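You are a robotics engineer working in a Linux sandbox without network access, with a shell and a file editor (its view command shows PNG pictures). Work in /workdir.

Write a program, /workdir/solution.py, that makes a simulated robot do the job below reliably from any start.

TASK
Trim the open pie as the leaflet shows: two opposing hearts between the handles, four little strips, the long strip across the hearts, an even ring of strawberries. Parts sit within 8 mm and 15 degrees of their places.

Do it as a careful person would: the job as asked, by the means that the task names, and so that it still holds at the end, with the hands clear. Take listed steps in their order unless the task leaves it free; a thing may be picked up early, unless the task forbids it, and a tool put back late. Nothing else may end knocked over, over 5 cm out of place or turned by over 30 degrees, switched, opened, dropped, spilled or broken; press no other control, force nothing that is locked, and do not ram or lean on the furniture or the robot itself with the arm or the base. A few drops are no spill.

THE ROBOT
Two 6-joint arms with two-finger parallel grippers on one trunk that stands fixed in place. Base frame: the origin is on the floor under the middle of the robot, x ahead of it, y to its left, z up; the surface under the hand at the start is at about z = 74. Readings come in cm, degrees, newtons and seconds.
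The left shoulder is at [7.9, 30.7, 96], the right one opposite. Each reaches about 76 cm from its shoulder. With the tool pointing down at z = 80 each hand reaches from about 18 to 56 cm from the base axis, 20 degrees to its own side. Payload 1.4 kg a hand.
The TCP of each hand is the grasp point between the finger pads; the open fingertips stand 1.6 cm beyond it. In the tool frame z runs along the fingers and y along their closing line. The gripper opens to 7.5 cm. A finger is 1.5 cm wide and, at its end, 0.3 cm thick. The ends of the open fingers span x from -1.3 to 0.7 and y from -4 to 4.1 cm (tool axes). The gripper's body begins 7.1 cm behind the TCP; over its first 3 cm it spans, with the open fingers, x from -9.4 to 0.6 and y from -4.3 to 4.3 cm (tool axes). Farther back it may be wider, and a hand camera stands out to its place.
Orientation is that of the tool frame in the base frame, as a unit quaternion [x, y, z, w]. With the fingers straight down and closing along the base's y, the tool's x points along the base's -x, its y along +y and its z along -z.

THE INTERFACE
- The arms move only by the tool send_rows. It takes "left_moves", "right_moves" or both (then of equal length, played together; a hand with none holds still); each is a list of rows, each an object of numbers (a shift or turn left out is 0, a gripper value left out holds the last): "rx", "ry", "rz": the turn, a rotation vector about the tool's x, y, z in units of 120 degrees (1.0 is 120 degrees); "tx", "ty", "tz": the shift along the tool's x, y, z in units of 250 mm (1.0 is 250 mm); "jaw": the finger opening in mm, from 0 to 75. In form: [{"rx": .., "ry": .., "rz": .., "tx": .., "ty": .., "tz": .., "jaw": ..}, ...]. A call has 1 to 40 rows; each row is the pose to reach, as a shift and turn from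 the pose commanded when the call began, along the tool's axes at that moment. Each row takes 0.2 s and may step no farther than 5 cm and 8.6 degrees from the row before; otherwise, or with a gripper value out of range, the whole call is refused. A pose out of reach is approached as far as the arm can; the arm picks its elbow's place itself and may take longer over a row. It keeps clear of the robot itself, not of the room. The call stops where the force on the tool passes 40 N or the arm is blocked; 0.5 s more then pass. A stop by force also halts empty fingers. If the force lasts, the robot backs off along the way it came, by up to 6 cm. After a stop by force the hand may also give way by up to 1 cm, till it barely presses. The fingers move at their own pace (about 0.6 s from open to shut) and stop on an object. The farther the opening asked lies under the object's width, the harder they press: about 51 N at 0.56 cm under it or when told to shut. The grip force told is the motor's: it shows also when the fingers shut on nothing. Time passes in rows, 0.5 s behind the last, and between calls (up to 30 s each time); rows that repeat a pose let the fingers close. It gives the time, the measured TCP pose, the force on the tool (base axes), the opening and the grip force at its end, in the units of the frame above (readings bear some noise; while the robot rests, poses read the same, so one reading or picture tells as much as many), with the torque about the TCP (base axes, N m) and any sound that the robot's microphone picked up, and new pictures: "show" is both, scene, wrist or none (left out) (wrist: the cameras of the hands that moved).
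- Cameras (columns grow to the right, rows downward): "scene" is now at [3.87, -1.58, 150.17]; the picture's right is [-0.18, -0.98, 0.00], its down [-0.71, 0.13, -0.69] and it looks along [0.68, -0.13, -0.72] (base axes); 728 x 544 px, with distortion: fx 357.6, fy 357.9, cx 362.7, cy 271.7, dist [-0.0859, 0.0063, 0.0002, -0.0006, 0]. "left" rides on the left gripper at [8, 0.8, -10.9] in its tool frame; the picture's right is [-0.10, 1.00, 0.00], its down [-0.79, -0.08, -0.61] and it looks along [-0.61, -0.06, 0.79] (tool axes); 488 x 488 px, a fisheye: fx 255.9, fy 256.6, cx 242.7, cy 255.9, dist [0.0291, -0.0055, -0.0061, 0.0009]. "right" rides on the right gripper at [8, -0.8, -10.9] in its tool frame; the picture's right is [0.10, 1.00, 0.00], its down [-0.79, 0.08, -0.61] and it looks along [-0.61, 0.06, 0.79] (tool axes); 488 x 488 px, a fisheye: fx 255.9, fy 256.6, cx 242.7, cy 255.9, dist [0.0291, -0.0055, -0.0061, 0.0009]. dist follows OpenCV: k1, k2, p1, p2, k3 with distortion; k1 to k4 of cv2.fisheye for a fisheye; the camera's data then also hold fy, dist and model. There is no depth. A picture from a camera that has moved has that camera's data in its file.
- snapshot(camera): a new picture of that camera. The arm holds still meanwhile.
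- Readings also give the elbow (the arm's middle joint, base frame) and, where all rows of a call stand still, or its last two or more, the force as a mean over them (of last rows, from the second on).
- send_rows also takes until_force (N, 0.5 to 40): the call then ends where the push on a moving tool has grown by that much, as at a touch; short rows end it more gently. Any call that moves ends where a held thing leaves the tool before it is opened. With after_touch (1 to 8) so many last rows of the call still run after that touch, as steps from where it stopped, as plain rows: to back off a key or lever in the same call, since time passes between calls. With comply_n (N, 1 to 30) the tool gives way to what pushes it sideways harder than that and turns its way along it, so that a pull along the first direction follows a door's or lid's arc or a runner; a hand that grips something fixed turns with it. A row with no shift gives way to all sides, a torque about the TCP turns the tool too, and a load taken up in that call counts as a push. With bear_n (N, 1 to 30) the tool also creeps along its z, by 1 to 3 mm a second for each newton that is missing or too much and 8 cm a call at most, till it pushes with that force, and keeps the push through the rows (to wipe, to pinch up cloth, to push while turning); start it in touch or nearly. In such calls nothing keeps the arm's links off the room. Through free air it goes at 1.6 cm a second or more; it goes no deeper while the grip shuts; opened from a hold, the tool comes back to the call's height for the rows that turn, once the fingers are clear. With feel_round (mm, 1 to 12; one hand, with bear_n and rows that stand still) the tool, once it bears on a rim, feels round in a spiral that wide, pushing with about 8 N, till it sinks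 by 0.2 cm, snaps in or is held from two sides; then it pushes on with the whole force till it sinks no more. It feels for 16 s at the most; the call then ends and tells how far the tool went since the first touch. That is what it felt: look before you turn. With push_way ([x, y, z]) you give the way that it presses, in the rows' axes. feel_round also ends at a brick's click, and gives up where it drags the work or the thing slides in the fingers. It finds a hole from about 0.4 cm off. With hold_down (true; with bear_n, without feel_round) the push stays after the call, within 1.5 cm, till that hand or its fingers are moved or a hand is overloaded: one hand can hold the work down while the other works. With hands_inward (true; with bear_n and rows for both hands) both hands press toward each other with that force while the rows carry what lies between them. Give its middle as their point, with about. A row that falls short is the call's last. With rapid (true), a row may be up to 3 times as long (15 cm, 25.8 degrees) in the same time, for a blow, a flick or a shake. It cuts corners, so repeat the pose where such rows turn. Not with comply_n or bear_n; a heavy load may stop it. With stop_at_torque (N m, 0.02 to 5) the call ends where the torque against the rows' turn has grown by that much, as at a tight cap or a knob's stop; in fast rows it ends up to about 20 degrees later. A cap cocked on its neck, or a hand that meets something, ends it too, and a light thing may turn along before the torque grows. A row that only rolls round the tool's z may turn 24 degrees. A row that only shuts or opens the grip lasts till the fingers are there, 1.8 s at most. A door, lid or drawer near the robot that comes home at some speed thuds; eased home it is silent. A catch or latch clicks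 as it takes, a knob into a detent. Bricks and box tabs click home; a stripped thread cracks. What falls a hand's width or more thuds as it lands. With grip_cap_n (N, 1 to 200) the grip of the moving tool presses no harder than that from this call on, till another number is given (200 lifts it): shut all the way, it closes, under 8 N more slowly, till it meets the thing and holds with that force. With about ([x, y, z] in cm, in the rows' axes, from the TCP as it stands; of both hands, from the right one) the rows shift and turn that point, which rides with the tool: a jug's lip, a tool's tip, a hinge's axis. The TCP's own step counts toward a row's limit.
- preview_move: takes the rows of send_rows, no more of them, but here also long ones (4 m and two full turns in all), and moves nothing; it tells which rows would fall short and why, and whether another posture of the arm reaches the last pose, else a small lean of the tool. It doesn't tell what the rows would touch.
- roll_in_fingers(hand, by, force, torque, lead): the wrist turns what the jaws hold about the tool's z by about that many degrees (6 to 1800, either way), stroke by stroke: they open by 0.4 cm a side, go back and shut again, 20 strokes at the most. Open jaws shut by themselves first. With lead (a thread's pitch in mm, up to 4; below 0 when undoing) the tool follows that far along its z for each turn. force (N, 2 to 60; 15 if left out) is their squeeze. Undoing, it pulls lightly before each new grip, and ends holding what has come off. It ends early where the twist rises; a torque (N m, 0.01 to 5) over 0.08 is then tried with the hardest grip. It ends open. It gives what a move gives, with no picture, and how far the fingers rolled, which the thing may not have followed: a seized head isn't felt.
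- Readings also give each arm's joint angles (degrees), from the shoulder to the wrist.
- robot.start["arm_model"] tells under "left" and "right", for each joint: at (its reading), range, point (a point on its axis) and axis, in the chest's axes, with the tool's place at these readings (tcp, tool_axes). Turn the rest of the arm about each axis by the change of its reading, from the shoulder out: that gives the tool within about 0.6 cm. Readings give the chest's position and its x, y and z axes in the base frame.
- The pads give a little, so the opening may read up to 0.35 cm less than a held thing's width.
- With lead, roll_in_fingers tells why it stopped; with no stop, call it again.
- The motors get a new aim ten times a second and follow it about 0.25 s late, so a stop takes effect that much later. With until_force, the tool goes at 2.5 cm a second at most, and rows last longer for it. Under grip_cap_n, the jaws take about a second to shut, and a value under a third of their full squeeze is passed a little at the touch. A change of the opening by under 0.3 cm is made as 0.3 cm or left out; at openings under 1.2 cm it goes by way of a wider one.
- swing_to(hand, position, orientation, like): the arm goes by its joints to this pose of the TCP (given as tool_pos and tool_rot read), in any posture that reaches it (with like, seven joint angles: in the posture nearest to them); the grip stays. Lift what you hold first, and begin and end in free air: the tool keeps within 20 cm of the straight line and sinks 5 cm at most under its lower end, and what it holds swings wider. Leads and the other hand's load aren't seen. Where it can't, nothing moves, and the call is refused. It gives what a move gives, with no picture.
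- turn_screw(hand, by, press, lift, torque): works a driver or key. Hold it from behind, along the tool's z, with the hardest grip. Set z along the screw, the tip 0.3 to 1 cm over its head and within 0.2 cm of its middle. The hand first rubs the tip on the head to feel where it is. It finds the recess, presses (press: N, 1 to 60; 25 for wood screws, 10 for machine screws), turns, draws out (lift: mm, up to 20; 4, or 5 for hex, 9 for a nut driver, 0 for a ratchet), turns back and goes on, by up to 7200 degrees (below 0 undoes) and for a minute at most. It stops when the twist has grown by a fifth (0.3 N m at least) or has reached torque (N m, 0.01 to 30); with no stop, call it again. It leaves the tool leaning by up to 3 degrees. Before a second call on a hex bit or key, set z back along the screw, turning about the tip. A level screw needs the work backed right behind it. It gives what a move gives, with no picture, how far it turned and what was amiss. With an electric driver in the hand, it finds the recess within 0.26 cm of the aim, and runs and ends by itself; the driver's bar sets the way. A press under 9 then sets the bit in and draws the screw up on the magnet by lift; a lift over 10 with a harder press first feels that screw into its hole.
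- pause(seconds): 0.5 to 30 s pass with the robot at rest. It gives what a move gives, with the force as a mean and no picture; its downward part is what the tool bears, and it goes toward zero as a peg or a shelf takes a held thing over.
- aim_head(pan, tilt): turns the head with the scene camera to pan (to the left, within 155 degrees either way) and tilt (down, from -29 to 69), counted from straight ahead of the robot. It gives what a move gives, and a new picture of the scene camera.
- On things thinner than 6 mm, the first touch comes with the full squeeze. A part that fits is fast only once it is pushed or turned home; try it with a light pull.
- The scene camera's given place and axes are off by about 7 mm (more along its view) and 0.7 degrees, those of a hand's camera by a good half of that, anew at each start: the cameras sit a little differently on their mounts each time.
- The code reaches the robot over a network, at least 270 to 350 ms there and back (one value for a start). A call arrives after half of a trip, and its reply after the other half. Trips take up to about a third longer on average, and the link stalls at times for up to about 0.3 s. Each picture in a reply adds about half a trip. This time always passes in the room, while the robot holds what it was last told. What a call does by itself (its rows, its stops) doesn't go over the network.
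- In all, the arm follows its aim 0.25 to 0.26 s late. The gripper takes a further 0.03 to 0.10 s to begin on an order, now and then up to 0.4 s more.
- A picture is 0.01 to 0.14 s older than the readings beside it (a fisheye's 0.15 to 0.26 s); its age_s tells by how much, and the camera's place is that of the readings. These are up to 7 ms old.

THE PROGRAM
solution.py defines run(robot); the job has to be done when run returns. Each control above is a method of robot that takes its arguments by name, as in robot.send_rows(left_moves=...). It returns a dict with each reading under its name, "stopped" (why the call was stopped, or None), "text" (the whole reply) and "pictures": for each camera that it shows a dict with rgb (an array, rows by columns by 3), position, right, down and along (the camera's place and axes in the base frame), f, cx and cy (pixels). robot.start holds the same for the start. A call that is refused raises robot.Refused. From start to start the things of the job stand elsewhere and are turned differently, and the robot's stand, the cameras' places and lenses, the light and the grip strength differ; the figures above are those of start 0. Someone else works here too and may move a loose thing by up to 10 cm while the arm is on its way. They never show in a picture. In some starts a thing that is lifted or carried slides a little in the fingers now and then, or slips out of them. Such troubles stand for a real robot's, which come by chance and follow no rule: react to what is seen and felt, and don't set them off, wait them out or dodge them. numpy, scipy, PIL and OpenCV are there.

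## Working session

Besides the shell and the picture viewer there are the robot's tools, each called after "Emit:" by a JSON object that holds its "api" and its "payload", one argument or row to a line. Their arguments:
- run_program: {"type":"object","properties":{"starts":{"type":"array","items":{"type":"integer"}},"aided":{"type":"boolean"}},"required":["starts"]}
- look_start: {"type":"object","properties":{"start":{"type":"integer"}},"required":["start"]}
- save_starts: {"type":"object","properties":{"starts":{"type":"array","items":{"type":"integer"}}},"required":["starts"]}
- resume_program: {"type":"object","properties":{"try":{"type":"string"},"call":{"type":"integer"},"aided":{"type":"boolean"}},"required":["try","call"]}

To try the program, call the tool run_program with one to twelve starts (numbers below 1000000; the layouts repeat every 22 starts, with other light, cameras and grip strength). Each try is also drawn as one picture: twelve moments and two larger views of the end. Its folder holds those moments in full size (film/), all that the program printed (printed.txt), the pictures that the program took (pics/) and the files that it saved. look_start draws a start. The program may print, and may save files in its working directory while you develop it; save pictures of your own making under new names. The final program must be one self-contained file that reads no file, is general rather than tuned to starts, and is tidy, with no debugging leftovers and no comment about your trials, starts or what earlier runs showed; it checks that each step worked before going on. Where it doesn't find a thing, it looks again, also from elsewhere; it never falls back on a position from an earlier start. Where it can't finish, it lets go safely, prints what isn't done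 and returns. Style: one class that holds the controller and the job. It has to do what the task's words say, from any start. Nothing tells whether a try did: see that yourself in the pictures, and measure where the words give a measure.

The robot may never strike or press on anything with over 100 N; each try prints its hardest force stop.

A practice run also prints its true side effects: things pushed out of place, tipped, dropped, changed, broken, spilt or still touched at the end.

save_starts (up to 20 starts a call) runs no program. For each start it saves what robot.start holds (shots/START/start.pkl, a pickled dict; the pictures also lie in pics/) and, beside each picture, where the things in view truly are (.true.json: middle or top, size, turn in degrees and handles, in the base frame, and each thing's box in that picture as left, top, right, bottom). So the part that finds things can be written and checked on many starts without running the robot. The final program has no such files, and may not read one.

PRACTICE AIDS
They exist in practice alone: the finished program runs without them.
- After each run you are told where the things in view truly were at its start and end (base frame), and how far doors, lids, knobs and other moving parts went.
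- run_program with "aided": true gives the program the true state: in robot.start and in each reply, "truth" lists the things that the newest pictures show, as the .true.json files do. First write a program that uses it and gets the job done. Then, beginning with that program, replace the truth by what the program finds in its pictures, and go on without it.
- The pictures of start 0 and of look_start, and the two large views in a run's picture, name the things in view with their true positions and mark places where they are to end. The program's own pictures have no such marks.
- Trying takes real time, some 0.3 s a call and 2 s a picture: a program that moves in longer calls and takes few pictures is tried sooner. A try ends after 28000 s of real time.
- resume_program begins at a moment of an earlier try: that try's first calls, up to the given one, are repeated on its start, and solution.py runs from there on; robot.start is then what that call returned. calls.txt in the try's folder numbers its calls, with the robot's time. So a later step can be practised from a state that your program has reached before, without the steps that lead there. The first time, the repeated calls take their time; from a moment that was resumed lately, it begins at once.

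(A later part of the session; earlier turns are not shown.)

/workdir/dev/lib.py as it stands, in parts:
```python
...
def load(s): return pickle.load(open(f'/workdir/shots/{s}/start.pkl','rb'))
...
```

```bash
cd /workdir; cat > dev/g3.py <<'E'
import numpy as np,glob,sys
for w in map(float,sys.argv[2:]):
  for f in sorted(glob.glob('runs/%s_*/grip.npy'%sys.argv[1])):
    A=np.load(f)
    for i in np.unique(A[A[:,1]==w,0]):
        B=A[A[:,0]==i]; s=''
        for k,r in enumerate(B):
            aim=r[1]-r[2]
            s+=(' |' if k and B[k-1,2]!=r[2] else '')+' '+('(%+d/%d)'%(round((r[9]-aim)*100),round(r[10]*10)) if abs(r[9]-r[12])>.05 else '')+'%+d/%d'%(round((r[12]-aim)*100),round((r[13]+r[10])*5 if abs(r[9]-r[12])<=.05 else r[13]*10))+'!'*int(r[11])
        print(w,f.split('start')[1][:2].strip('/'),s)
E
python dev/g3.py 031 1.1 1.4 3.6 4.23
```

```text
1.1 11  +1/20 +1/18 +1/6 +1/0 | +6/0 +6/1 +6/1 +6/0 | -4/0 +3/2 +0/0 -4/0 | -7/1 +5/1 +1/0 +8/2 | +10/0 +2/1 +10/0 +10/4 | +7/0 -9/4 -1/1 -1/2
1.1 2  -1/22 +4/18 -3/12 +2/14 | -3/26 -3/28 -3/26 -3/31 | +2/32 +2/34 +2/32 +2/28! | (-3/21)+2/0! +9/1 +7/1 +2/0 | -2/4 +0/0 +2/0 +7/1 | +3/9 -5/18 -7/22 +7/0
1.1 3  -2/16 +2/16 +3/18 -2/0 | +3/0 +3/0 +3/0 +2/0 | +7/2 +5/0 +5/0 +4/2 | +5/0 -3/0 +2/0 -7/0 | -2/0 -4/0 -6/3 +4/0 | -2/5 +7/1 -2/20 +7/0
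1.1 5  +5/1 +1/1 +1/4 +1/9 | -4/18 +3/1 +3/1 +3/0 | +5/0 +5/0 +1/1 -6/0 | -7/0 -7/0 -11/2 +10/1 | -9/1 +8/1 -2/0 -2/1 | +6/0 +3/1 +3/0 +6/2
1.1 7  -1/22 +4/17 -1/21 +4/14 | +0/27 +0/22! +2/14 (+29/1)-4/17 | +1/22 -2/23 -2/29 -4/32 | -1/34 (-19/145)-1/27 +8/0 +3/0 | +4/20 -3/28 +2/17 +4/19 | +2/23 +5/4 +7/0 -2/25
1.1 8  -1/18 +1/16 +3/8 +4/12 | +1/21 (-57/210)-9/2 +1/2 +1/0 | +6/1 +7/4 +7/0 +7/0 | -6/1 -4/2 +1/0 +10/5 | -6/0 -9/0 +4/2 -9/1 | -7/0 +6/1 +9/0 +0/15
1.4 11  -1/16 +2/20 +6/21 -13/56 | +0/3 +0/0 +0/1 +0/0 | +5/2 +5/0 +5/0 +5/0 | -2/2 -2/1 -2/1 -2/0 | +3/0 +3/1 +3/2 +3/1 | -4/0 -4/0 -4/0 -4/0
1.4 11  +2/6 -13/54 -1/14 +2/22 | +0/23 +4/14 -8/62 +4/18 | +5/30 -7/70 -7/60 -7/61 | +6/38 +6/46 -2/76! +6/43 | +7/48 +3/67 (+30/1)+11/41! +3/63 | +12/60 +4/84 +8/68 +4/86
1.4 2  +5/0 +5/0 +5/0 +3/0 | -2/2 -2/6 -2/0 -2/0 | +3/0 +3/0 +3/4 +3/0 | -1/0 -1/0 -1/2 -1/4 | +4/1 +4/0 +4/1 +4/0 | -1/2 -1/0 -1/0 -1/1
1.4 2  +0/8 +3/6 +5/13 -16/46 | +3/20 -11/50 +1/17 +5/0 | +1/0 +1/1 +1/0 +1/5 | +6/2 +6/3 +6/0 -4/0 | +1/1 +1/6 +1/2 +4/6 | -1/10 +1/6 -1/1 +1/3
1.4 3  -3/15 -1/10 +4/18 +2/0 | -3/0 -3/1 -3/2 -3/0 | +2/0 +2/1 +2/1 +2/0 | -4/0 -4/1 -4/0 -4/0 | +1/0 +1/0 +1/0 +1/0 | -3/0 -3/0 -3/0 -3/0
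1.4 3  -16/48 +4/5 -16/51 -4/1 | +1/0 +1/0 +1/0 +1/0 | +4/2 +4/2 +4/0 +4/2 | -2/6 -2/2 -2/1 -2/8 | +3/0 +1/0 +1/2 +1/0 | -3/8 -3/2 -3/0 -3/0
1.4 5  -1/24 +2/18 +2/8 +2/6 | +0/18 +4/17 -13/56 +0/22 | -8/60 +5/17 -8/57 +2/18 | +3/31 -7/74! -7/63! -7/63 | +5/42 +2/42 (+8/20)+2/27! +5/18 | +3/32 -4/45! +3/21 (-21/108)+3/20
1.4 5  -1/10 +2/22 +5/18 -1/16 | -13/51 +0/22 +4/18 -13/56 | +2/2 +2/0 +2/1 -2/0 | +3/1 +3/0 +3/0 +3/0 | +2/1 +2/1 +2/2 +2/0 | +3/1 +7/0 +7/3 +3/0
1.4 7  +2/2 +2/0 +2/2 +2/0 | -4/0 -4/0 -4/0 -4/0 | +1/0 +1/0 +1/0 +1/1 | -2/1 -2/0 -2/1 -2/1 | +3/0 +3/0 +3/0 +3/0 | -3/0 -3/0 -3/0 -3/0
1.4 7  +5/4 -2/1 -2/1 -4/0 | +1/0 +1/0 -1/0 -1/0 | +1/0 +1/0 -1/0 -1/0 | +4/1 +2/0 +2/0 +2/0 | -4/0 +3/1 +3/0 +0/0 | -3/0 -6/0 +3/1 +1/0
1.4 8  -1/18 +2/16 +5/14 -16/46 | +2/18 -13/56 +0/18 +4/15 | +2/23 -10/68 +3/18 -8/61 | +3/36 -9/82! -12/89! +2/28 | +3/36 (+32/0)+25/0 +4/22 (+26/1)+0/27 | +1/40 (-8/93)+3/7! +0/24 +1/12
1.4 8  +2/0 +2/1 +2/0 +2/1 | -3/1 -3/0 -3/0 -3/0 | +2/0 +2/0 +2/0 +2/3 | -3/1 -3/1 -3/1 -3/0 | +2/2 +2/1 +2/0 +3/0 | -2/0 -2/0 -2/2 -2/1
3.6 11  +5/11 +1/18 +1/8 +1/4 | -2/19 +2/18 +10/1 +2/20 | -1/20 +3/20 (-16/28)+11/1 +3/20 | +4/16 -15/27 +0/12! +0/12 | -3/18! +1/18 -10/33 +1/16! | -1/24! +2/20 -5/34! -13/38!
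3.6 11  +1/4 +5/5 +5/4 +5/6 | +2/8 +6/0 +6/1 +6/2 | -1/10 +3/13 +3/10 (-20/22)+11/1 | -4/14 +0/16 +4/2 +4/0 | +1/12 +9/1 +5/16 +9/0 | -1/10 +2/12 +2/10 -1/2
3.6 2  -1/1 -1/0 -1/0 -1/0 | +4/0 +4/1 +4/1 +4/1 | -1/8 +2/3 +4/16 +11/0 | -1/23 +2/0 +2/0 +2/3 | -3/9 +0/12 +2/12 +4/11 | +2/14 +5/14 +2/0 +2/0
3.6 2  -1/12 +1/16 +4/10 +1/18 | -1/22 +1/0 -1/2 -1/3 | +4/3 +4/2 +4/4 +4/4 | -1/6 -1/8 +2/1 -1/1 | (-22/16)+9/2 -3/8 -3/6 +0/6 | (+9/1)-17/25 +12/4 +2/0 +2/0
3.6 3  +4/12 (+4/8)-2/20 +0/17 +3/17 | +1/19 +1/0 +1/2 +1/2 | -3/7 -3/4 -2/4 -2/0 | +3/1 +3/2 +3/4 +3/2 | -1/5 -1/0 -3/0 -3/0 | +2/2 +1/1 +1/0 +1/0
3.6 3  +3/6 +4/2 +4/0 +4/1 | -2/0 -2/7 -2/0 +0/4 | +5/4 +6/4 -3/5 -2/3 | +2/1 +2/0 +0/1 +0/0 | -4/1 -4/0 -4/2 +4/2 | -1/3 -1/0 -1/4 -1/0
3.6 5  +0/8 +0/12 +0/8 +3/8 | -2/12 +1/10 +1/10 -2/0 | +3/0 +3/0 +3/6 +3/2 | -2/9 +1/12 +1/12 +8/0 | (-18/20)+9/0 +3/10 -1/0 -4/4 | +1/1 +1/6 +1/5 +1/2
3.6 5  +0/13 +0/6 +3/10 +3/10 | +1/14 +1/11 (+11/1)-2/0 -2/0 | +3/0 +3/0 +3/0 +3/2 | -2/0 -2/0 -2/2 -2/2 | +3/0 +3/2 +3/2 +3/0 | -3/4 -3/7 +1/10 +1/14
3.6 7  +5/10 +9/0 +0/7 +2/10 | +1/8 +3/16 +3/2 +3/6 | -1/8 +1/16 +6/0 +4/0 | +2/8 -2/4 +0/10 +2/10 | -2/10 +0/10 -2/4 +0/10 | +12/2 +12/2 -1/6 -1/6
3.6 7  -2/13 +2/18 +9/1 +0/19 | +1/22 +3/18 (-19/16)+12/1 -1/10 | +10/0 +4/18 +10/0 +4/19 | +2/20 +4/0 +4/0 +4/3 | +5/19 +9/0 +5/21 -2/20 | -17/22 -17/22 -17/22 -17/27
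3.6 8  -2/10 +1/14 +4/16 +9/2 | (-19/20)+11/5 +2/0 +1/2 +1/1 | -3/4 -3/0 -3/8 -3/3 | +2/4 +2/4 +2/2 +2/2 | -3/6 -1/4 +0/12 +1/12 | -1/12 +0/12 +2/12 -1/0
3.6 8  +7/0 +0/14 +2/7 +4/5 | -1/4 -1/8 +1/6 +2/6 | -1/10 +1/10 +1/8 +2/10 | -1/16 +2/10 +4/0 +4/0 | +0/4 +0/3 +0/0 +0/6 | +5/1 +5/2 +5/4 +5/2
4.23 11  +0/10 -15/21! +0/13! +0/15! | -2/18! +1/14 -10/22! +1/10 | +3/14! +3/12! +3/12 -9/18! | -8/26! -8/27! -16/30! +0/17! | -3/28! +1/18 +1/8! +1/18 | +2/22! -6/22! +2/20! -6/26!
4.23 11  +0/10 -11/18! +0/10! +0/6 | -2/19! +1/12 -14/27! -2/14! | -9/26! +3/8! +3/16 -9/21! | +0/18! (+101/2)+4/16! -4/20! +0/18 | -7/32! -3/2! +1/14 (-26/45)+1/0! | +2/16! -2/20! +2/15 (-25/46)-6/1!
4.23 2  -14/15! -4/10! -2/10! -14/12! | -11/18! -9/14! -11/19! +1/14! | -11/21! -9/18! -13/21! +3/6 | -13/14! -1/11! +1/5! -13/20! | -8/13! -8/16! -11/14! (-27/37)-1/0! | -1/11! -8/13! -8/20! -8/16!
4.23 2  -2/8! +1/10! +3/2! -14/16! | -14/13! -2/13! -11/15! -2/7! | -9/13! -16/24! -6/13! -9/13! | -1/15! -16/28 -13/22! -1/13! | -18/30! (-20/32)-3/19 -1/16! -15/26 | (-20/39)-3/22! -6/24! +2/8! -15/15!
4.23 3  -17/16! -14/16! -14/16! -14/15 | -18/21! -14/18! -2/12! -10/19! | -13/20! -17/22! -9/18! -10/19! | (-24/38)+0/15! (-24/41)-5/6 -2/6! +3/8! | -16/20! -13/16! -16/20! -15/22! | -13/20! -10/20! -11/19! -10/15!
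4.23 3  -3/12! -3/7! +1/2! -15/14 | -15/22! -15/20 -14/19! -2/10! | -12/18! -9/17! -10/18! -15/21! | -8/21! -13/28! -12/21! (-2/101)-8/17 | -18/36! +5/16 (-21/40)-5/24! +3/8 | -10/25! -10/20! -10/17! -11/19!
4.23 5  -12/12! -2/8! +1/10! +1/9! | -1/13! -1/12! -1/15! -1/5! | -2/10 -2/6 -2/5 +1/10 | -14/16 -14/18! -14/14! -14/16! | +1/11 +1/6 (-20/24)+1/1! +1/10 | -1/3 -1/8 -1/7 +2/8
4.23 5  -2/8! -2/4! +1/6! +1/4 | -1/10! -1/10! -1/10 (-62/48)-1/3! | -2/10! -2/6! +1/8! +1/6! | -1/8! -1/8! +3/12 +3/8! | -3/10! -3/9! +1/10 +1/13 | -1/14! +2/6 +2/8 -15/29!
4.23 7  -14/18! -1/11! +1/10! +1/4! | -1/10! +2/9! (-16/50)-3/6! -1/5! | -11/19! +0/8 +2/8 -11/20! | -10/20! +3/14 -15/29! -2/10! | -8/20! -10/20! (-25/42)-1/0! +1/8 | +0/12! +2/10 (-27/39)+2/0! -9/18!
4.23 7  -1/14! +1/12! +1/14 -17/20! | -1/14! +4/10 -7/18! -12/18! | -11/22! -7/22! -11/20! -2/14! | -6/22! +3/5! +3/6! -17/19! | -1/17 +1/12 +1/4! -12/18! | (-27/34)+0/16! +2/12! +4/13 -11/20!
4.23 8  -2/10! +0/8! +2/6 +0/2! | -2/5! -2/6! -1/7 +0/4! | -3/12! -1/6! +1/12! +3/10 | -2/10! +1/10! -3/4! -2/7! | -11/14! +1/10! (-17/24)-4/19! -3/14! | -14/22! -1/18! +1/15! -5/20!
4.23 8  +2/8! +4/4! +9/2 +2/4 | -2/10 -1/12! +0/8 +1/6 | -1/14! +0/10! +1/8 +3/10 | +0/8! +2/11 +4/10! +2/8 | -1/10! +1/12! +2/10 -14/20! | +3/8 -14/20! -2/11! +1/13!
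```

```bash
cd /workdir; for s in 7 8; do grep -E "PART|settled|Trouble|look" runs/031_start$s/log.txt | tail -n +14 | cut -c1-150 | head -24; done; cat > dev/g4.py <<'E'
import pickle,sys,numpy as np
np.set_printoptions(precision=2,suppress=True,linewidth=200)
C=pickle.load(open('/workdir/runs/%s/calls.pkl'%sys.argv[1],'rb')); h=sys.argv[5]
for c in C[int(sys.argv[2]):int(sys.argv[3]):int(sys.argv[4])]:
    r=c['r']; print(c['n'],c['control'][:4],np.array(r[h+'_tool_pos']),np.array(r[h+'_ft_force']),r[h+'_gripper_width'],r[h+'_grip_force'])
E
```

```text
 22  97.0    look left  0.1s cam [ 0.03 -0.04 -0.01  0.18 -0.01 -0.13] seen 8 pie
 23  99.4      settled [-0.06 -0.05  0.03]
 23  99.4 PART 0 long_strip6 [50.23 15.15 75.2 ]
109 223.6    look left  0.1s cam [ 0.08  0.01 -0.03  0.12 -0.05  0.26] seen 8 pie
111 228.3    look left  0.1s cam [ 0.01  0.02  0.02 -0.24 -0.14 -0.08] seen 12 
112 231.1    look left  0.1s cam [-0.   -0.01 -0.03 -0.19 -0.07 -0.  ] seen 10 
114 235.4      settled [-0.06  0.05 -0.06]
114 235.4 PART 1 little_strip2 [46.52 25.58 75.17]
200 359.1    look left  0.1s cam [ 0.02 -0.06  0.02  0.06  0.11 -0.07] seen 11 
202 367.5    look left  0.1s cam [ 0.06  0.01  0.08 -0.39  0.24  0.2 ] seen 5 
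203 370.3    look left  0.2s cam [ 0.03 -0.01  0.    0.05  0.04  0.  ] seen 4 
204 373.9    look left  0.2s cam [-0.    0.01  0.07 -0.03  0.06 -0.07] seen 4  -little_strip2
206 378.2      settled [-0.08  0.1  -0.1 ]
206 378.2 PART 2 little_strip3 [54.07 33.83 75.21]
292 505.7    look left  0.4s cam [ 0.14 -0.04  0.    0.02  0.15 -0.01] seen 4 
293 511.0    look left  0.4s cam [ 0.05 -0.04 -0.05 -0.08 -0.29 -0.38] seen 7 pie
294 514.1    look left  0.2s cam [-0.04  0.04 -0.08 -0.01 -0.13 -0.01] seen 5 
295 516.6      settled [-0.11 -0.08 -0.05]
295 516.6 PART 3 little_strip4 [48.79 29.78 75.17]
381 643.6    look left  1.0s cam [-0.01 -0.01  0.01 -0.05  0.26  0.02] seen 4 pie
382 649.6    look left  0.4s cam [ 0.07  0.03  0.13 -0.07  0.    0.09] seen 6 pie +little_strip2
383 652.7    look left  0.1s cam [ 0.03  0.08  0.02 -0.22 -0.2   0.2 ] seen 6 pie
384 655.1      settled [-0.02  0.1  -0.04]
384 655.1 PART 4 little_strip5 [47.79 16.12 75.2 ]
 22 100.9    look right  0.1s cam [-0.05 -0.05  0.01  0.   -0.04 -0.02] seen 10 
 23 103.2      settled [ 0.08 -0.04 -0.01]
 23 103.2 PART 0 long_strip6 [31.92 -9.4  75.18]
109 219.6    look right  0.6s cam [-0.44 -0.03  0.11  0.02  0.25 -0.04] seen 12 
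112 234.3    look left  0.4s cam [-0.08  0.   -0.08 -0.06 -0.02 -0.12] seen 13  -long_strip6 +berry15
113 237.2    look left  0.4s cam [-0.03  0.02 -0.04  0.    0.1  -0.06] seen 12 
114 239.8      settled [-0.15  0.05  0.06]
114 239.8 PART 1 little_strip2 [33.49  2.51 75.2 ]
200 354.1    look left  0.4s cam [-0.03 -0.01  0.03 -0.12  0.09  0.1 ] seen 13 
202 360.6    look left  0.2s cam [-0.07 -0.07  0.11 -0.54 -0.24 -0.16] seen 7 pie
203 363.4    look left  0.1s cam [-0.01  0.07 -0.03  0.11  0.14  0.12] seen 8 pie
204 365.7      settled [-0.04  0.01 -0.06]
204 365.7 PART 2 little_strip3 [35.75  6.68 75.21]
290 479.1    look left  0.6s cam [-0.34  0.14  0.07  0.16  0.06 -0.21] seen 7 pie
291 482.3    look left  0.1s cam [-0.01  0.   -0.07 -0.05  0.08 -0.06] seen 4 pie
292 485.0    look left  0.1s cam [-0.   -0.04  0.1  -0.16 -0.17 -0.  ] seen 4 pie
294 489.1      settled [-0.04 -0.01 -0.07]
294 489.1 PART 3 little_strip4 [40.14 11.54 75.34]
380 605.0    look left  0.4s cam [-0.01 -0.04 -0.01 -0.1   0.15 -0.04] seen 3 pie -little_strip4
384 623.5    look right  0.4s cam [ 0.43 -0.03 -0.07  0.31  0.51 -0.15] seen 6  +long_strip6
385 626.4    look right  0.2s cam [ 0.06 -0.    0.04  0.01  0.05 -0.03] seen 4 
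387 630.6      settled [ 0.16 -0.1  -0.04]
387 630.6 PART 4 little_strip5 [32.39 -1.57 75.2 ]
473 751.9    look right  0.4s cam [-0.1   0.03  0.04 -0.25 -0.02  0.11] seen 4 
```

```bash
cd /workdir && ls && wc -l src/*.py && cat src/p1_head.py
```

```text
dev
pics
runs
shots
solution.py
src
start0
tmp
  407 src/p1_head.py
  429 src/p2_see.py
  253 src/p3_move.py
  130 src/p4_plan.py
  358 src/p5_job.py
 1577 total
"""Trim the pie: two hearts, four little strips, the long strip, then a ring of strawberries.

The arms' readings are some degrees off, so one Kalman filter holds the errors of both arms and
of all cameras together with the poses of the things. It is fed with the things' outlines in every
picture. Lengths are in cm, angles in degrees, poses are 4 x 4 matrices in the base frame.
"""
import cv2
import numpy as np
from scipy import ndimage
from scipy.spatial.transform import Rotation

X, Y, Z = 0, 1, 2
HANDS = ("left", "right")
SIDE = {"left": 1, "right": -1}

# Heights in the room.
TABLE, BOARD, FILLING, CRUST, HANDLE, CLUTTER = 74.0, 74.8, 78.3, 79.3, 78.05, 90.0
PASTRY_THICKNESS, BOARD_SIZE = 0.8, np.array([24.0, 18.0])
LYING_TILT, RIGHTING_LEAN = 106.0, 20.0

# The arm. Joints: swivel, shoulder, elbow, wrist pitch, wrist yaw, roll.
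ARM_BASE, SHOULDER, UPPER_ARM, FOREARM, WRIST = (6.0, 30.0, 96.02), 2.02, 26.39, 25.2, 7.42
WRIST_TO_TCP, ELBOW_KINK, STRAIGHTEST = np.array([4.39, 0.0, 16.6]), 13.72, 7.0
JOINT_LOW = np.array([-140.0, -85.0, 1.0, -71.0, -85.0, -115.0])
JOINT_HIGH = np.array([140.0, 115.0, 155.0, 99.0, 85.0, 115.0])
JOINT_COMFORT = np.array([10.0, 10.0, 45.0, 12.0, 20.0, 15.0])
FRICTION_LAG, BACKLASH = np.array([0.27, 0.8, 0.4, 0.27, 0.35, 0.32]), 0.18
STIFFNESS = np.array([1.35, 1.35, 1.35, 0.25, 0.17, 0.12])  # N m per degree
PLATFORM_EDGE, PLATFORM_ROOM = np.array([11.0, 82.0]), 8.0  # the robot's own front edge (x, z)
PARKED = np.array([62.0, 0.0, 88.0, 90.0, 0.0, 0.0])
ROW_KEYS, ROW_UNITS = ("tx", "ty", "tz", "rx", "ry", "rz"), np.array([25.0] * 3 + [120.0] * 3)
HEAD_AIMS = ((-10.0, 55.0), (-35.0, 50.0), (15.0, 55.0))
PULL_FORCE, HOVER, HOOK_GAP, RELAY_COST = 10.5, 5.0, 1.0, 3.0
FAR = 69.5  # from this far out a standing berry is drawn nearer before it is taken
GAP, WIDER = 0.68, 0.61  # how much wider than a thing the fingers open, and more where there is room

# An arm's part of the filter's state, and how far each entry may be off at first.
OFFSET, LOCAL, STAND, MOUNT, SLACK = slice(0, 6), slice(6, 12), slice(12, 18), slice(18, 24), 24
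LOCAL_SPREAD = np.array([0.1, 0.12, 0.12, 0.2, 0.25, 0.15])
ARM_SPREAD = np.r_[[2.2] * 6, LOCAL_SPREAD, 1, 1, 1, 0.7, 1, 0.3, [0.35] * 3, [0.45] * 3, 0.08]
HEAD_SPREAD = np.array([0.7, 0.7, 1.2, 0.7, 0.7, 0.7])
SEATED, SLID = (0.15, 0.06, 0.12, 1.0, 2.0, 1.5), (0.6, 0.1, 0.6, 4.0, 15.0, 4.0)

# The map of the table.
CELL, MAP_CORNER, MAP_SHAPE = 0.25, np.array([0.0, -105.0]), (440, 720)
MARGINS = (0.25, 0.75, 1.5)


def shift(by):
    by = np.asarray(by, float)
    pose = np.tile(np.eye(4), by.shape[:-1] + (1, 1))
    pose[..., :3, 3] = by
    return pose


def turn(axis, angle):
    angle = np.radians(angle)
    pose = np.tile(np.eye(4), np.shape(angle) + (1, 1))
    a, b = (axis + 1) % 3, (axis + 2) % 3
    pose[..., a, a] = pose[..., b, b] = np.cos(angle)
    pose[..., b, a], pose[..., a, b] = np.sin(angle), -np.sin(angle)
    return pose


def rigid(six):
    """The pose for a shift and a rotation vector."""
    six = np.asarray(six, float)
    pose = shift(six[..., :3])
    pose[..., :3, :3] = Rotation.from_rotvec(six[..., 3:], degrees=True).as_matrix()
    return pose


def unrigid(pose):
    vector = Rotation.from_matrix(pose[..., :3, :3]).as_rotvec(degrees=True)
    return np.concatenate([pose[..., :3, 3], vector], -1)


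def inverse(pose):
    return np.linalg.inv(pose)


def apply(pose, points):
    return points @ np.swapaxes(pose[..., :3, :3], -1, -2) + pose[..., None, :3, 3]


def length(vectors):
    return np.linalg.norm(vectors, axis=-1)


def unit(vectors):
    return vectors / (length(vectors)[..., None] + 1e-12)


def bearing(vectors):
    return np.degrees(np.arctan2(vectors[..., Y], vectors[..., X]))


def wrap(angle, period=360.0):
    return (angle + period / 2) % period - period / 2


def combinations(*values):
    return [grid.ravel() for grid in np.meshgrid(*values, indexing="ij")]


def disc(radius):
    return cv2.getStructuringElement(cv2.MORPH_ELLIPSE, (2 * int(round(radius)) + 1,) * 2)


def fill_hull(image, pixels, value, rim=0):
    hull = cv2.convexHull(np.clip(np.round(pixels), -9999, 9999).astype(np.int32))
    cv2.fillConvexPoly(image, hull, value)
    if rim:
        cv2.polylines(image, [hull], True, value, 2 * rim)


def cells(points):
    """The map's (row, column) for points of the room."""
    index = np.round((np.asarray(points)[..., :2] - MAP_CORNER) / CELL).astype(int)
    return np.clip(index[..., 0], 0, MAP_SHAPE[0] - 1), np.clip(index[..., 1], 0, MAP_SHAPE[1] - 1)


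def draw(image, points, value):
    fill_hull(image, (points[:, 1::-1] - MAP_CORNER[::-1]) / CELL, value)


def hand_turn(heading, tilt, roll=0.0):
    """Fingers down, then tipped forward along a heading, then rolled."""
    return turn(Z, heading) @ turn(Y, 180.0 - np.asarray(tilt)) @ turn(Z, roll)


def arm_base(hand):
    return np.array(ARM_BASE) * [1, SIDE[hand], 1]


def forward(q):
    """The tool's pose relative to the arm's base."""
    pose = turn(Z, q[..., 0]) @ shift([SHOULDER, 0, 0])
    for joint, link in ((1, UPPER_ARM), (2, FOREARM), (3, WRIST)):
        pose = pose @ turn(Y, q[..., joint]) @ shift([0, 0, link])
    return pose @ turn(X, q[..., 4]) @ turn(Z, q[..., 5]) @ shift(WRIST_TO_TCP)


def backward(pose):
    """The joints for a pose relative to the arm's base; beyond its reach the arm is at its straightest."""
    wrist = pose[..., :3, 3] - pose[..., :3, :3] @ WRIST_TO_TCP
    swivel = bearing(wrist)
    rest = turn(Z, -swivel) @ pose
    pitch = np.arctan2(rest[..., 0, 2], rest[..., 2, 2]) % (2 * np.pi)
    yaw = -np.arcsin(np.clip(rest[..., 1, 2], -1, 1))
    roll = np.arctan2(rest[..., 1, 0], rest[..., 1, 1])
    out = length(wrist[..., :2]) - SHOULDER - WRIST * np.sin(pitch)
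    up = wrist[..., Z] - WRIST * np.cos(pitch)
    cosine = (out ** 2 + up ** 2 - UPPER_ARM ** 2 - FOREARM ** 2) / (2 * UPPER_ARM * FOREARM)
    elbow = np.maximum(np.arccos(np.clip(cosine, -1, 1)), np.radians(STRAIGHTEST))
    lift = np.arctan2(out, up) - np.arctan2(FOREARM * np.sin(elbow), UPPER_ARM + FOREARM * np.cos(elbow))
    return np.degrees(np.stack([np.radians(swivel), lift, elbow, pitch - lift - elbow, yaw, roll], -1))


def prism(outline, low, high):
    return np.vstack([np.c_[outline, np.full(len(outline), z)] for z in (low, high)])


def slab(long, wide):
    return prism(np.array([[1, 1], [-1, 1], [-1, -1], [1, -1]]) * [long / 2, wide / 2], -0.4, 0.4)


def circle(radius, count=24):
    angle = np.arange(count) * 2 * np.pi / count
    return np.c_[radius * np.cos(angle), radius * np.sin(angle)]


def revolved(profile, count=24):
    return np.vstack([np.c_[circle(radius, count), np.full(count, z)] for z, radius in profile])


def heart_shape():
    angle = np.radians(np.linspace(-47, 90, 10))
    lobe = np.c_[1.2 + 1.3 * np.cos(angle), 0.8 + 1.3 * np.sin(angle)]
    return prism(np.vstack([lobe, lobe * [-1, 1], [[0, -2.1]]]), -0.4, 0.4)


def loft(sections, gap):
    """Points on the sides of a body given by its sections (z, x from, x to, y from, y to)."""
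    sections, points = np.array(sections, float), []
    for z in np.linspace(sections[0, 0], sections[-1, 0], int(np.ptp(sections[:, 0]) / gap) + 2):
        x0, x1, y0, y1 = (np.interp(z, sections[:, 0], sections[:, k]) for k in range(1, 5))
        xs, ys = (np.linspace(a, b, int((b - a) / gap) + 2) for a, b in ((x0, x1), (y0, y1)))
        points += [(x, y, z) for x in xs for y in ys if x in (x0, x1) or y in (y0, y1)]
    return np.array(points)


# Shapes about their middles (the pie: about its foot, handles along x).
SHAPES = {
    "heart": heart_shape(),
    "little strip": slab(3.6, 1.4),
    "long strip": slab(11.6, 1.1),
    "berry": revolved([(-1.7, 1.03), (-1.3, 1.28), (-0.6, 1.36), (0.65, 1.07), (1.3, 0.68), (1.7, 0.28)]),
    "pie": revolved([(0.0, 11.0), (4.2, 13.15), (4.9, 13.0), (5.3, 12.3)], 36),
}
HALF_HANDLE = np.array([[12.5, 3.55], [14.9, 2.95], [15.5, 2.6], [15.8, 1.9]])
HANDLE_SHAPE = prism(np.vstack([HALF_HANDLE, HALF_HANDLE * [1, -1]]), HANDLE - TABLE - 0.45, HANDLE - TABLE)
HANDLE_SHAPES = (HANDLE_SHAPE, HANDLE_SHAPE * [-1, 1, 1])
CRUST_RINGS = np.array([np.c_[circle(radius + crimp * np.sin(np.arange(96) * np.pi / 2), 96), np.full(96, z)]
                        for radius, crimp, z in ((11.04, 0.135, 4.2), (11.03, 0.07, 4.7), (11.63, 0.0, 5.3))])

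# The hand in the tool frame; a finger's y counts outward from its pad.
FINGER_END = loft([(-1.4, -3.4, 0.7, 0, 1.08), (1.6, -0.4, 0.7, 0, 0.3)], 0.7)
FINGER_ROOT = loft([(-5.6, -10.5, 0.7, 0, 2.7), (-3.8, -6.0, 0.7, 0, 2.1), (-1.4, -3.4, 0.7, 0, 1.3)], 1.8)
PALM = loft([(-9.5, -10.5, 0.7, -4.6, 4.6), (-5.6, -10.5, 0.7, -4.6, 4.6)], 2.4)
MOTOR = loft([(-15.0, -7.5, -1.4, -3.1, 3.1), (-9.5, -7.5, -1.4, -3.1, 3.1)], 4.0)
CAMERA_BOX = np.array([(x, y, z) for y in (-1.2, 0.0, 1.2)
                       for x, z in ((9.2, -10.3), (10.7, -12.2), (7.3, -11.8), (8.8, -13.7))])
HAND_CORNERS = np.array([[10.0, 0.0, -12.0], [-10.5, 4.6, -7.5], [-10.5, -4.6, -7.5]])

# The leaflet: what goes where on the pie (along the handles, across them, turn), in its order.
DESIGN = (
    [("heart", -2.9, 0.0, 0.0), ("heart", 2.9, 0.0, 180.0)]
    + [("little strip", 2.75 * u, 4.87 * v, -29.0 * u * v) for u in (-1, 1) for v in (-1, 1)]
    + [("long strip", 0.0, 0.0, 0.0)]
    + [("berry", u, v, 0.0) for u, v in circle(9.0, 10)]
)
RING = [index for index, (kind, *_) in enumerate(DESIGN) if kind == "berry"]
SYMMETRY = {"heart": 360.0, "little strip": 180.0, "long strip": 180.0, "berry": 15.0, "pie": 180.0}

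# Where pastry can be pinched: x, y, the hand's heading, the width between the pads, and a cost.
PINCHES = {
    "heart": [(-0.64 * side, 0.2, 43.0 * side + about, 4.23, 0.0) for side in (1, -1) for about in (0, 180)]
    + [(0.0, 0.8, heading, 5.0, 0.5) for heading in (90, 270)],
    "little strip": [(0.0, 0.0, 0.0, 1.4, 0.7), (0.0, 0.0, 90.0, 3.6, 0.0)],
    "long strip": [(0.0, 0.0, 0.0, 1.1, 0.0)],
}
# Where a berry can be pinched: height on its axis, how far along the fingers, the width, and a cost.
BERRY_PINCHES = ((-0.6, 1.0, 2.79, 0.0), (-0.2, 1.15, 2.7, 0.6), (0.2, 1.4, 2.5, 1.5))


class Record:
    def __init__(self, **fields):
        self.__dict__.update(fields)


class Trouble(Exception):
    """A step could not be done."""


def fingers(shape, jaw):
    return [(shape + [0, jaw / 2, 0]) * [1, side, 1] for side in (1, -1)]


def hand_points(jaw):
    """Points on the fingers' ends, and on the rest of the hand."""
    return np.vstack(fingers(FINGER_END, jaw)), np.vstack([*fingers(FINGER_ROOT, jaw), PALM, MOTOR, CAMERA_BOX])


def clearance(points, heights):
    return np.min(points[..., Z] - heights[cells(points)], -1)


def raised(pose, by):
    return shift([0.0, 0.0, by]) @ pose


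def backed(tool, by):
    """A tool pose drawn back: straight up, but along the fingers too where one of them is above the other."""
    slant = 8.0 * np.maximum(abs(tool[..., Z, Y, None]) - 0.1, 0.0)
    return shift(by * unit([0.0, 0.0, 1.0] - slant * tool[..., :3, Z])) @ tool


def alike(kind, poses):
    """All the poses in which a thing is as good as in the given ones, along a new axis."""
    lying = kind == "berry" and poses[..., Z, Z].max() < 0.8
    return poses[..., None, :, :] @ turn(Z, np.arange(0, 360, 360 if lying else SYMMETRY[kind]))


def resting_pose(kind, spot, floor, yaw, lean=0.0):
    """The pose of a thing that touches the floor under a spot, leaning over toward its yaw."""
    height = -apply(turn(Y, lean), SHAPES[kind])[:, Z].min()
    return shift([spot[X], spot[Y], floor + height]) @ turn(Z, yaw) @ turn(Y, lean)


def holds_for(kind, lying):
    """The ways to hold a thing: the tool's pose in the thing's frame, the open and shut jaw, and a cost."""
    ways = []
    for tilt in np.arange(-38, 72, 4):
        for x, y, heading, width, cost in PINCHES.get(kind, ()):
            tool = shift([x, y, 0.0]) @ hand_turn(heading, tilt) @ shift([-0.2, 0.0, -1.3])
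            ways.append((raised(tool, -0.17 - apply(tool, FINGER_END * [1, 0, 1])[:, Z].min()), width, cost))
        for height, depth, width, cost in BERRY_PINCHES[:(2 if lying else 3) * (kind == "berry")]:
            rolls = (0, -22, 22) if tilt > 52 else (0,)
            turns = [(turn(Y, -LYING_TILT * lying) @ hand_turn(heading, tilt, roll), abs(roll) / 20)
                     for roll in rolls for heading in (0, 180)[:1 + lying]]
            ways += [(shift([0.0, 0.0, height]) @ pose @ shift([-0.15, 0.0, -depth]), width, cost + more)
                     for pose, more in turns]
    return [Record(tool=tool, width=width, jaw=width + GAP, cost=cost) for tool, width, cost in ways]


def rough_holds(lying):
    """Holds on a berry from any side, also with the hand rolled over to reach far. It may turn in these."""
    level, holds = turn(Y, LYING_TILT * lying), []
    shape, belly = apply(level, SHAPES["berry"]), apply(level, np.array([[0.0, 0.0, -0.3]]))[0]
    slants = [(tilt + abs(roll) / 3, roll) for roll in np.r_[-45:-15:5, 20:50:5] for tilt in (42, 44, 46, 48)]
    for heading in np.arange(0, 360 if lying else 1, 15):
        for tilt, roll in slants + [(tilt, 0) for tilt in range(-20, 60, 12)]:
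            tool = shift(belly) @ hand_turn(heading, tilt, roll) @ shift([-0.15, 0.0, -1.25])
            across = apply(inverse(tool), shape)[:, Y]
            tool, width = tool @ shift([0.0, (across.min() + across.max()) / 2, 0.0]), np.ptp(across)
            jaw = width + GAP + 0.3 * (roll == 0)
            lift = max(shape[:, Z].min() + 0.03 - apply(tool, hand_points(jaw)[0])[:, Z].min(), 0.0)
            upward = tool[Z, :3] * [1, 0, 1]
            holds.append(Record(tool=inverse(level) @ tool @ shift(lift * upward / (upward @ upward)),
                                width=width, jaw=jaw, cost=3.0 * lift + (roll / 25) ** 2 + 2 * (width - 2.7)))
    return holds


def project(lens, points):
    """Pixels for points in the camera's frame."""
    k = lens["dist"]
    if lens["model"] == "fisheye":
        radius = length(points[:, :2]) + 1e-9
        angle = np.minimum(np.arctan2(radius, points[:, Z]), 1.6)
        flat = points[:, :2] * (angle * np.polyval([*k[3::-1], 1], angle ** 2) / radius)[:, None]
    else:
        x, y = np.clip(points[:, :2] / np.maximum(points[:, 2:], 1e-3), -1.6, 1.6).T
        square = x * x + y * y
        gain = np.polyval([k[4], k[1], k[0], 1], square)
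        flat = np.c_[x * gain + 2 * k[2] * x * y + k[3] * (square + 2 * x * x),
                     y * gain + 2 * k[3] * x * y + k[2] * (square + 2 * y * y)]
    return flat * [lens["f"], lens["fy"]] + [lens["cx"], lens["cy"]]


def rays(lens, pixels):
    """Unit rays in the camera's frame for pixels."""
    k = np.asarray(lens["dist"], float)
    flat = (np.asarray(pixels, float) - [lens["cx"], lens["cy"]]) / [lens["f"], lens["fy"]]
    if lens["model"] != "fisheye":
        return unit(np.c_[cv2.undistortPoints(flat[:, None], np.eye(3), k)[:, 0], np.ones(len(flat))])
    angle = radius = length(flat)
    for _ in range(5):
        angle = radius / np.polyval([*k[3::-1], 1], np.minimum(angle, 1.6) ** 2)
    return np.c_[unit(flat) * np.sin(angle)[:, None], np.cos(angle)]


def sample(image, pixels, outside=0.0):
    pixels = pixels.astype(np.float32).reshape(len(pixels), -1, 2)
    return cv2.remap(image, pixels[..., 0], pixels[..., 1], cv2.INTER_LINEAR, borderValue=outside)


def outline(shape, eye, count):
    """Points along a convex shape's outline as seen from eye, and the outward normals there."""
    sight = shape - eye
    along = unit(sight.mean(0))
    across = unit(np.cross(along, [0.31, 0.83, 0.47]))
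    flat = np.c_[sight @ across, sight @ np.cross(along, across)] / np.maximum(sight @ along, 1e-3)[:, None]
    ring = cv2.convexHull(flat.astype(np.float32), returnPoints=False).ravel()
    ring = np.r_[ring, ring[0]]
    run = np.r_[0, np.cumsum(length(np.diff(flat[ring], axis=0)))]
    at = (np.arange(count) + 0.5) * run[-1] / count
    points = np.stack([np.interp(at, run, shape[ring, k]) for k in range(3)], -1)
    edge = np.searchsorted(run, at)
    normals = unit(np.cross(shape[ring[edge]] - shape[ring[edge - 1]], points - eye))
    return points, normals * np.sign(np.sum(normals * (points - shape.mean(0)), 1))[:, None]


def filling_outline(eye):
    """Where the filling ends in a picture: at the crust's foot, or behind its shoulder or its crest."""
    normals = unit(np.cross(np.cross(CRUST_RINGS, [0, 0, 1.0]), CRUST_RINGS - eye))
    normals *= np.sign(np.sum(normals[..., :2] * CRUST_RINGS[..., :2], -1))[..., None]
    at = np.digitize(-normals[1, :, Z], [0.0, 0.7]), np.arange(CRUST_RINGS.shape[1])
    return CRUST_RINGS[at], normals[at]


def handles_outline(eye):
    """The handles' outlines as far as they show beside the crust."""
    points, normals = np.concatenate([outline(handle, eye, 48) for handle in HANDLE_SHAPES], 1)
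    at_crust = points + (eye - points) * ((5.0 - points[:, Z]) / (eye[Z] - points[:, Z]))[:, None]
    shown = (length(points[:, :2]) > 14.2) & (length(at_crust[:, :2]) > 13.4)
    return points[shown], normals[shown]


def find_board(field):
    """The corners of the board whose rim shows best in a field that is laid over the map."""
    slopes = np.array(np.gradient(cv2.GaussianBlur(field, (0, 0), 1.0)))
    slopes /= np.maximum(np.hypot(*slopes), 0.25)

    def match(yaw):
        board, corners = np.zeros((131, 131), np.float32), cv2.boxPoints(((65, 65), tuple(BOARD_SIZE / CELL), yaw))
        fill_hull(board, corners, 1)
        score = sum(cv2.filter2D(slope, -1, rim) for slope, rim in zip(slopes, np.gradient(board)))
        return score.max(), corners - 65 + np.unravel_index(np.argmax(score), score.shape)[::-1]

    return max(map(match, np.arange(0.0, 180.0, 3.0)), key=lambda found: found[0])[1]


def find_edges(fields, pixels, normals, reach):
    """How far along each normal a field steps down, and whether one does. The first field that does counts."""
    steps = np.arange(-np.ceil(reach) - 3, np.ceil(reach) + 3.1, 0.5)
    lines, steps = pixels[:, None] + steps[:, None] * normals[:, None], steps[1:-1]
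    offsets, found = np.zeros(len(pixels)), np.zeros(len(pixels), bool)
    for field in fields:
        drop = -8 * ndimage.gaussian_filter1d(sample(field, lines), 2.0, axis=1, order=1, mode="nearest")
        before, here, after = drop[:, :-2], drop[:, 1:-1], drop[:, 2:]
        peak = (here >= before) & (here > after) & (here > 0.35) & (abs(steps) <= reach)
        best = np.argmax(peak * np.minimum(here, 1.0) * np.exp(-(steps / reach) ** 2), 1)
        at = np.arange(len(best)), best
        fine = 0.25 * (before[at] - after[at]) / np.minimum(before[at] - 2 * here[at] + after[at], -1e-6)
        offsets, found = np.where(found, offsets, steps[best] + np.clip(fine, -0.3, 0.3)), found | peak[at]
    return offsets, found
```

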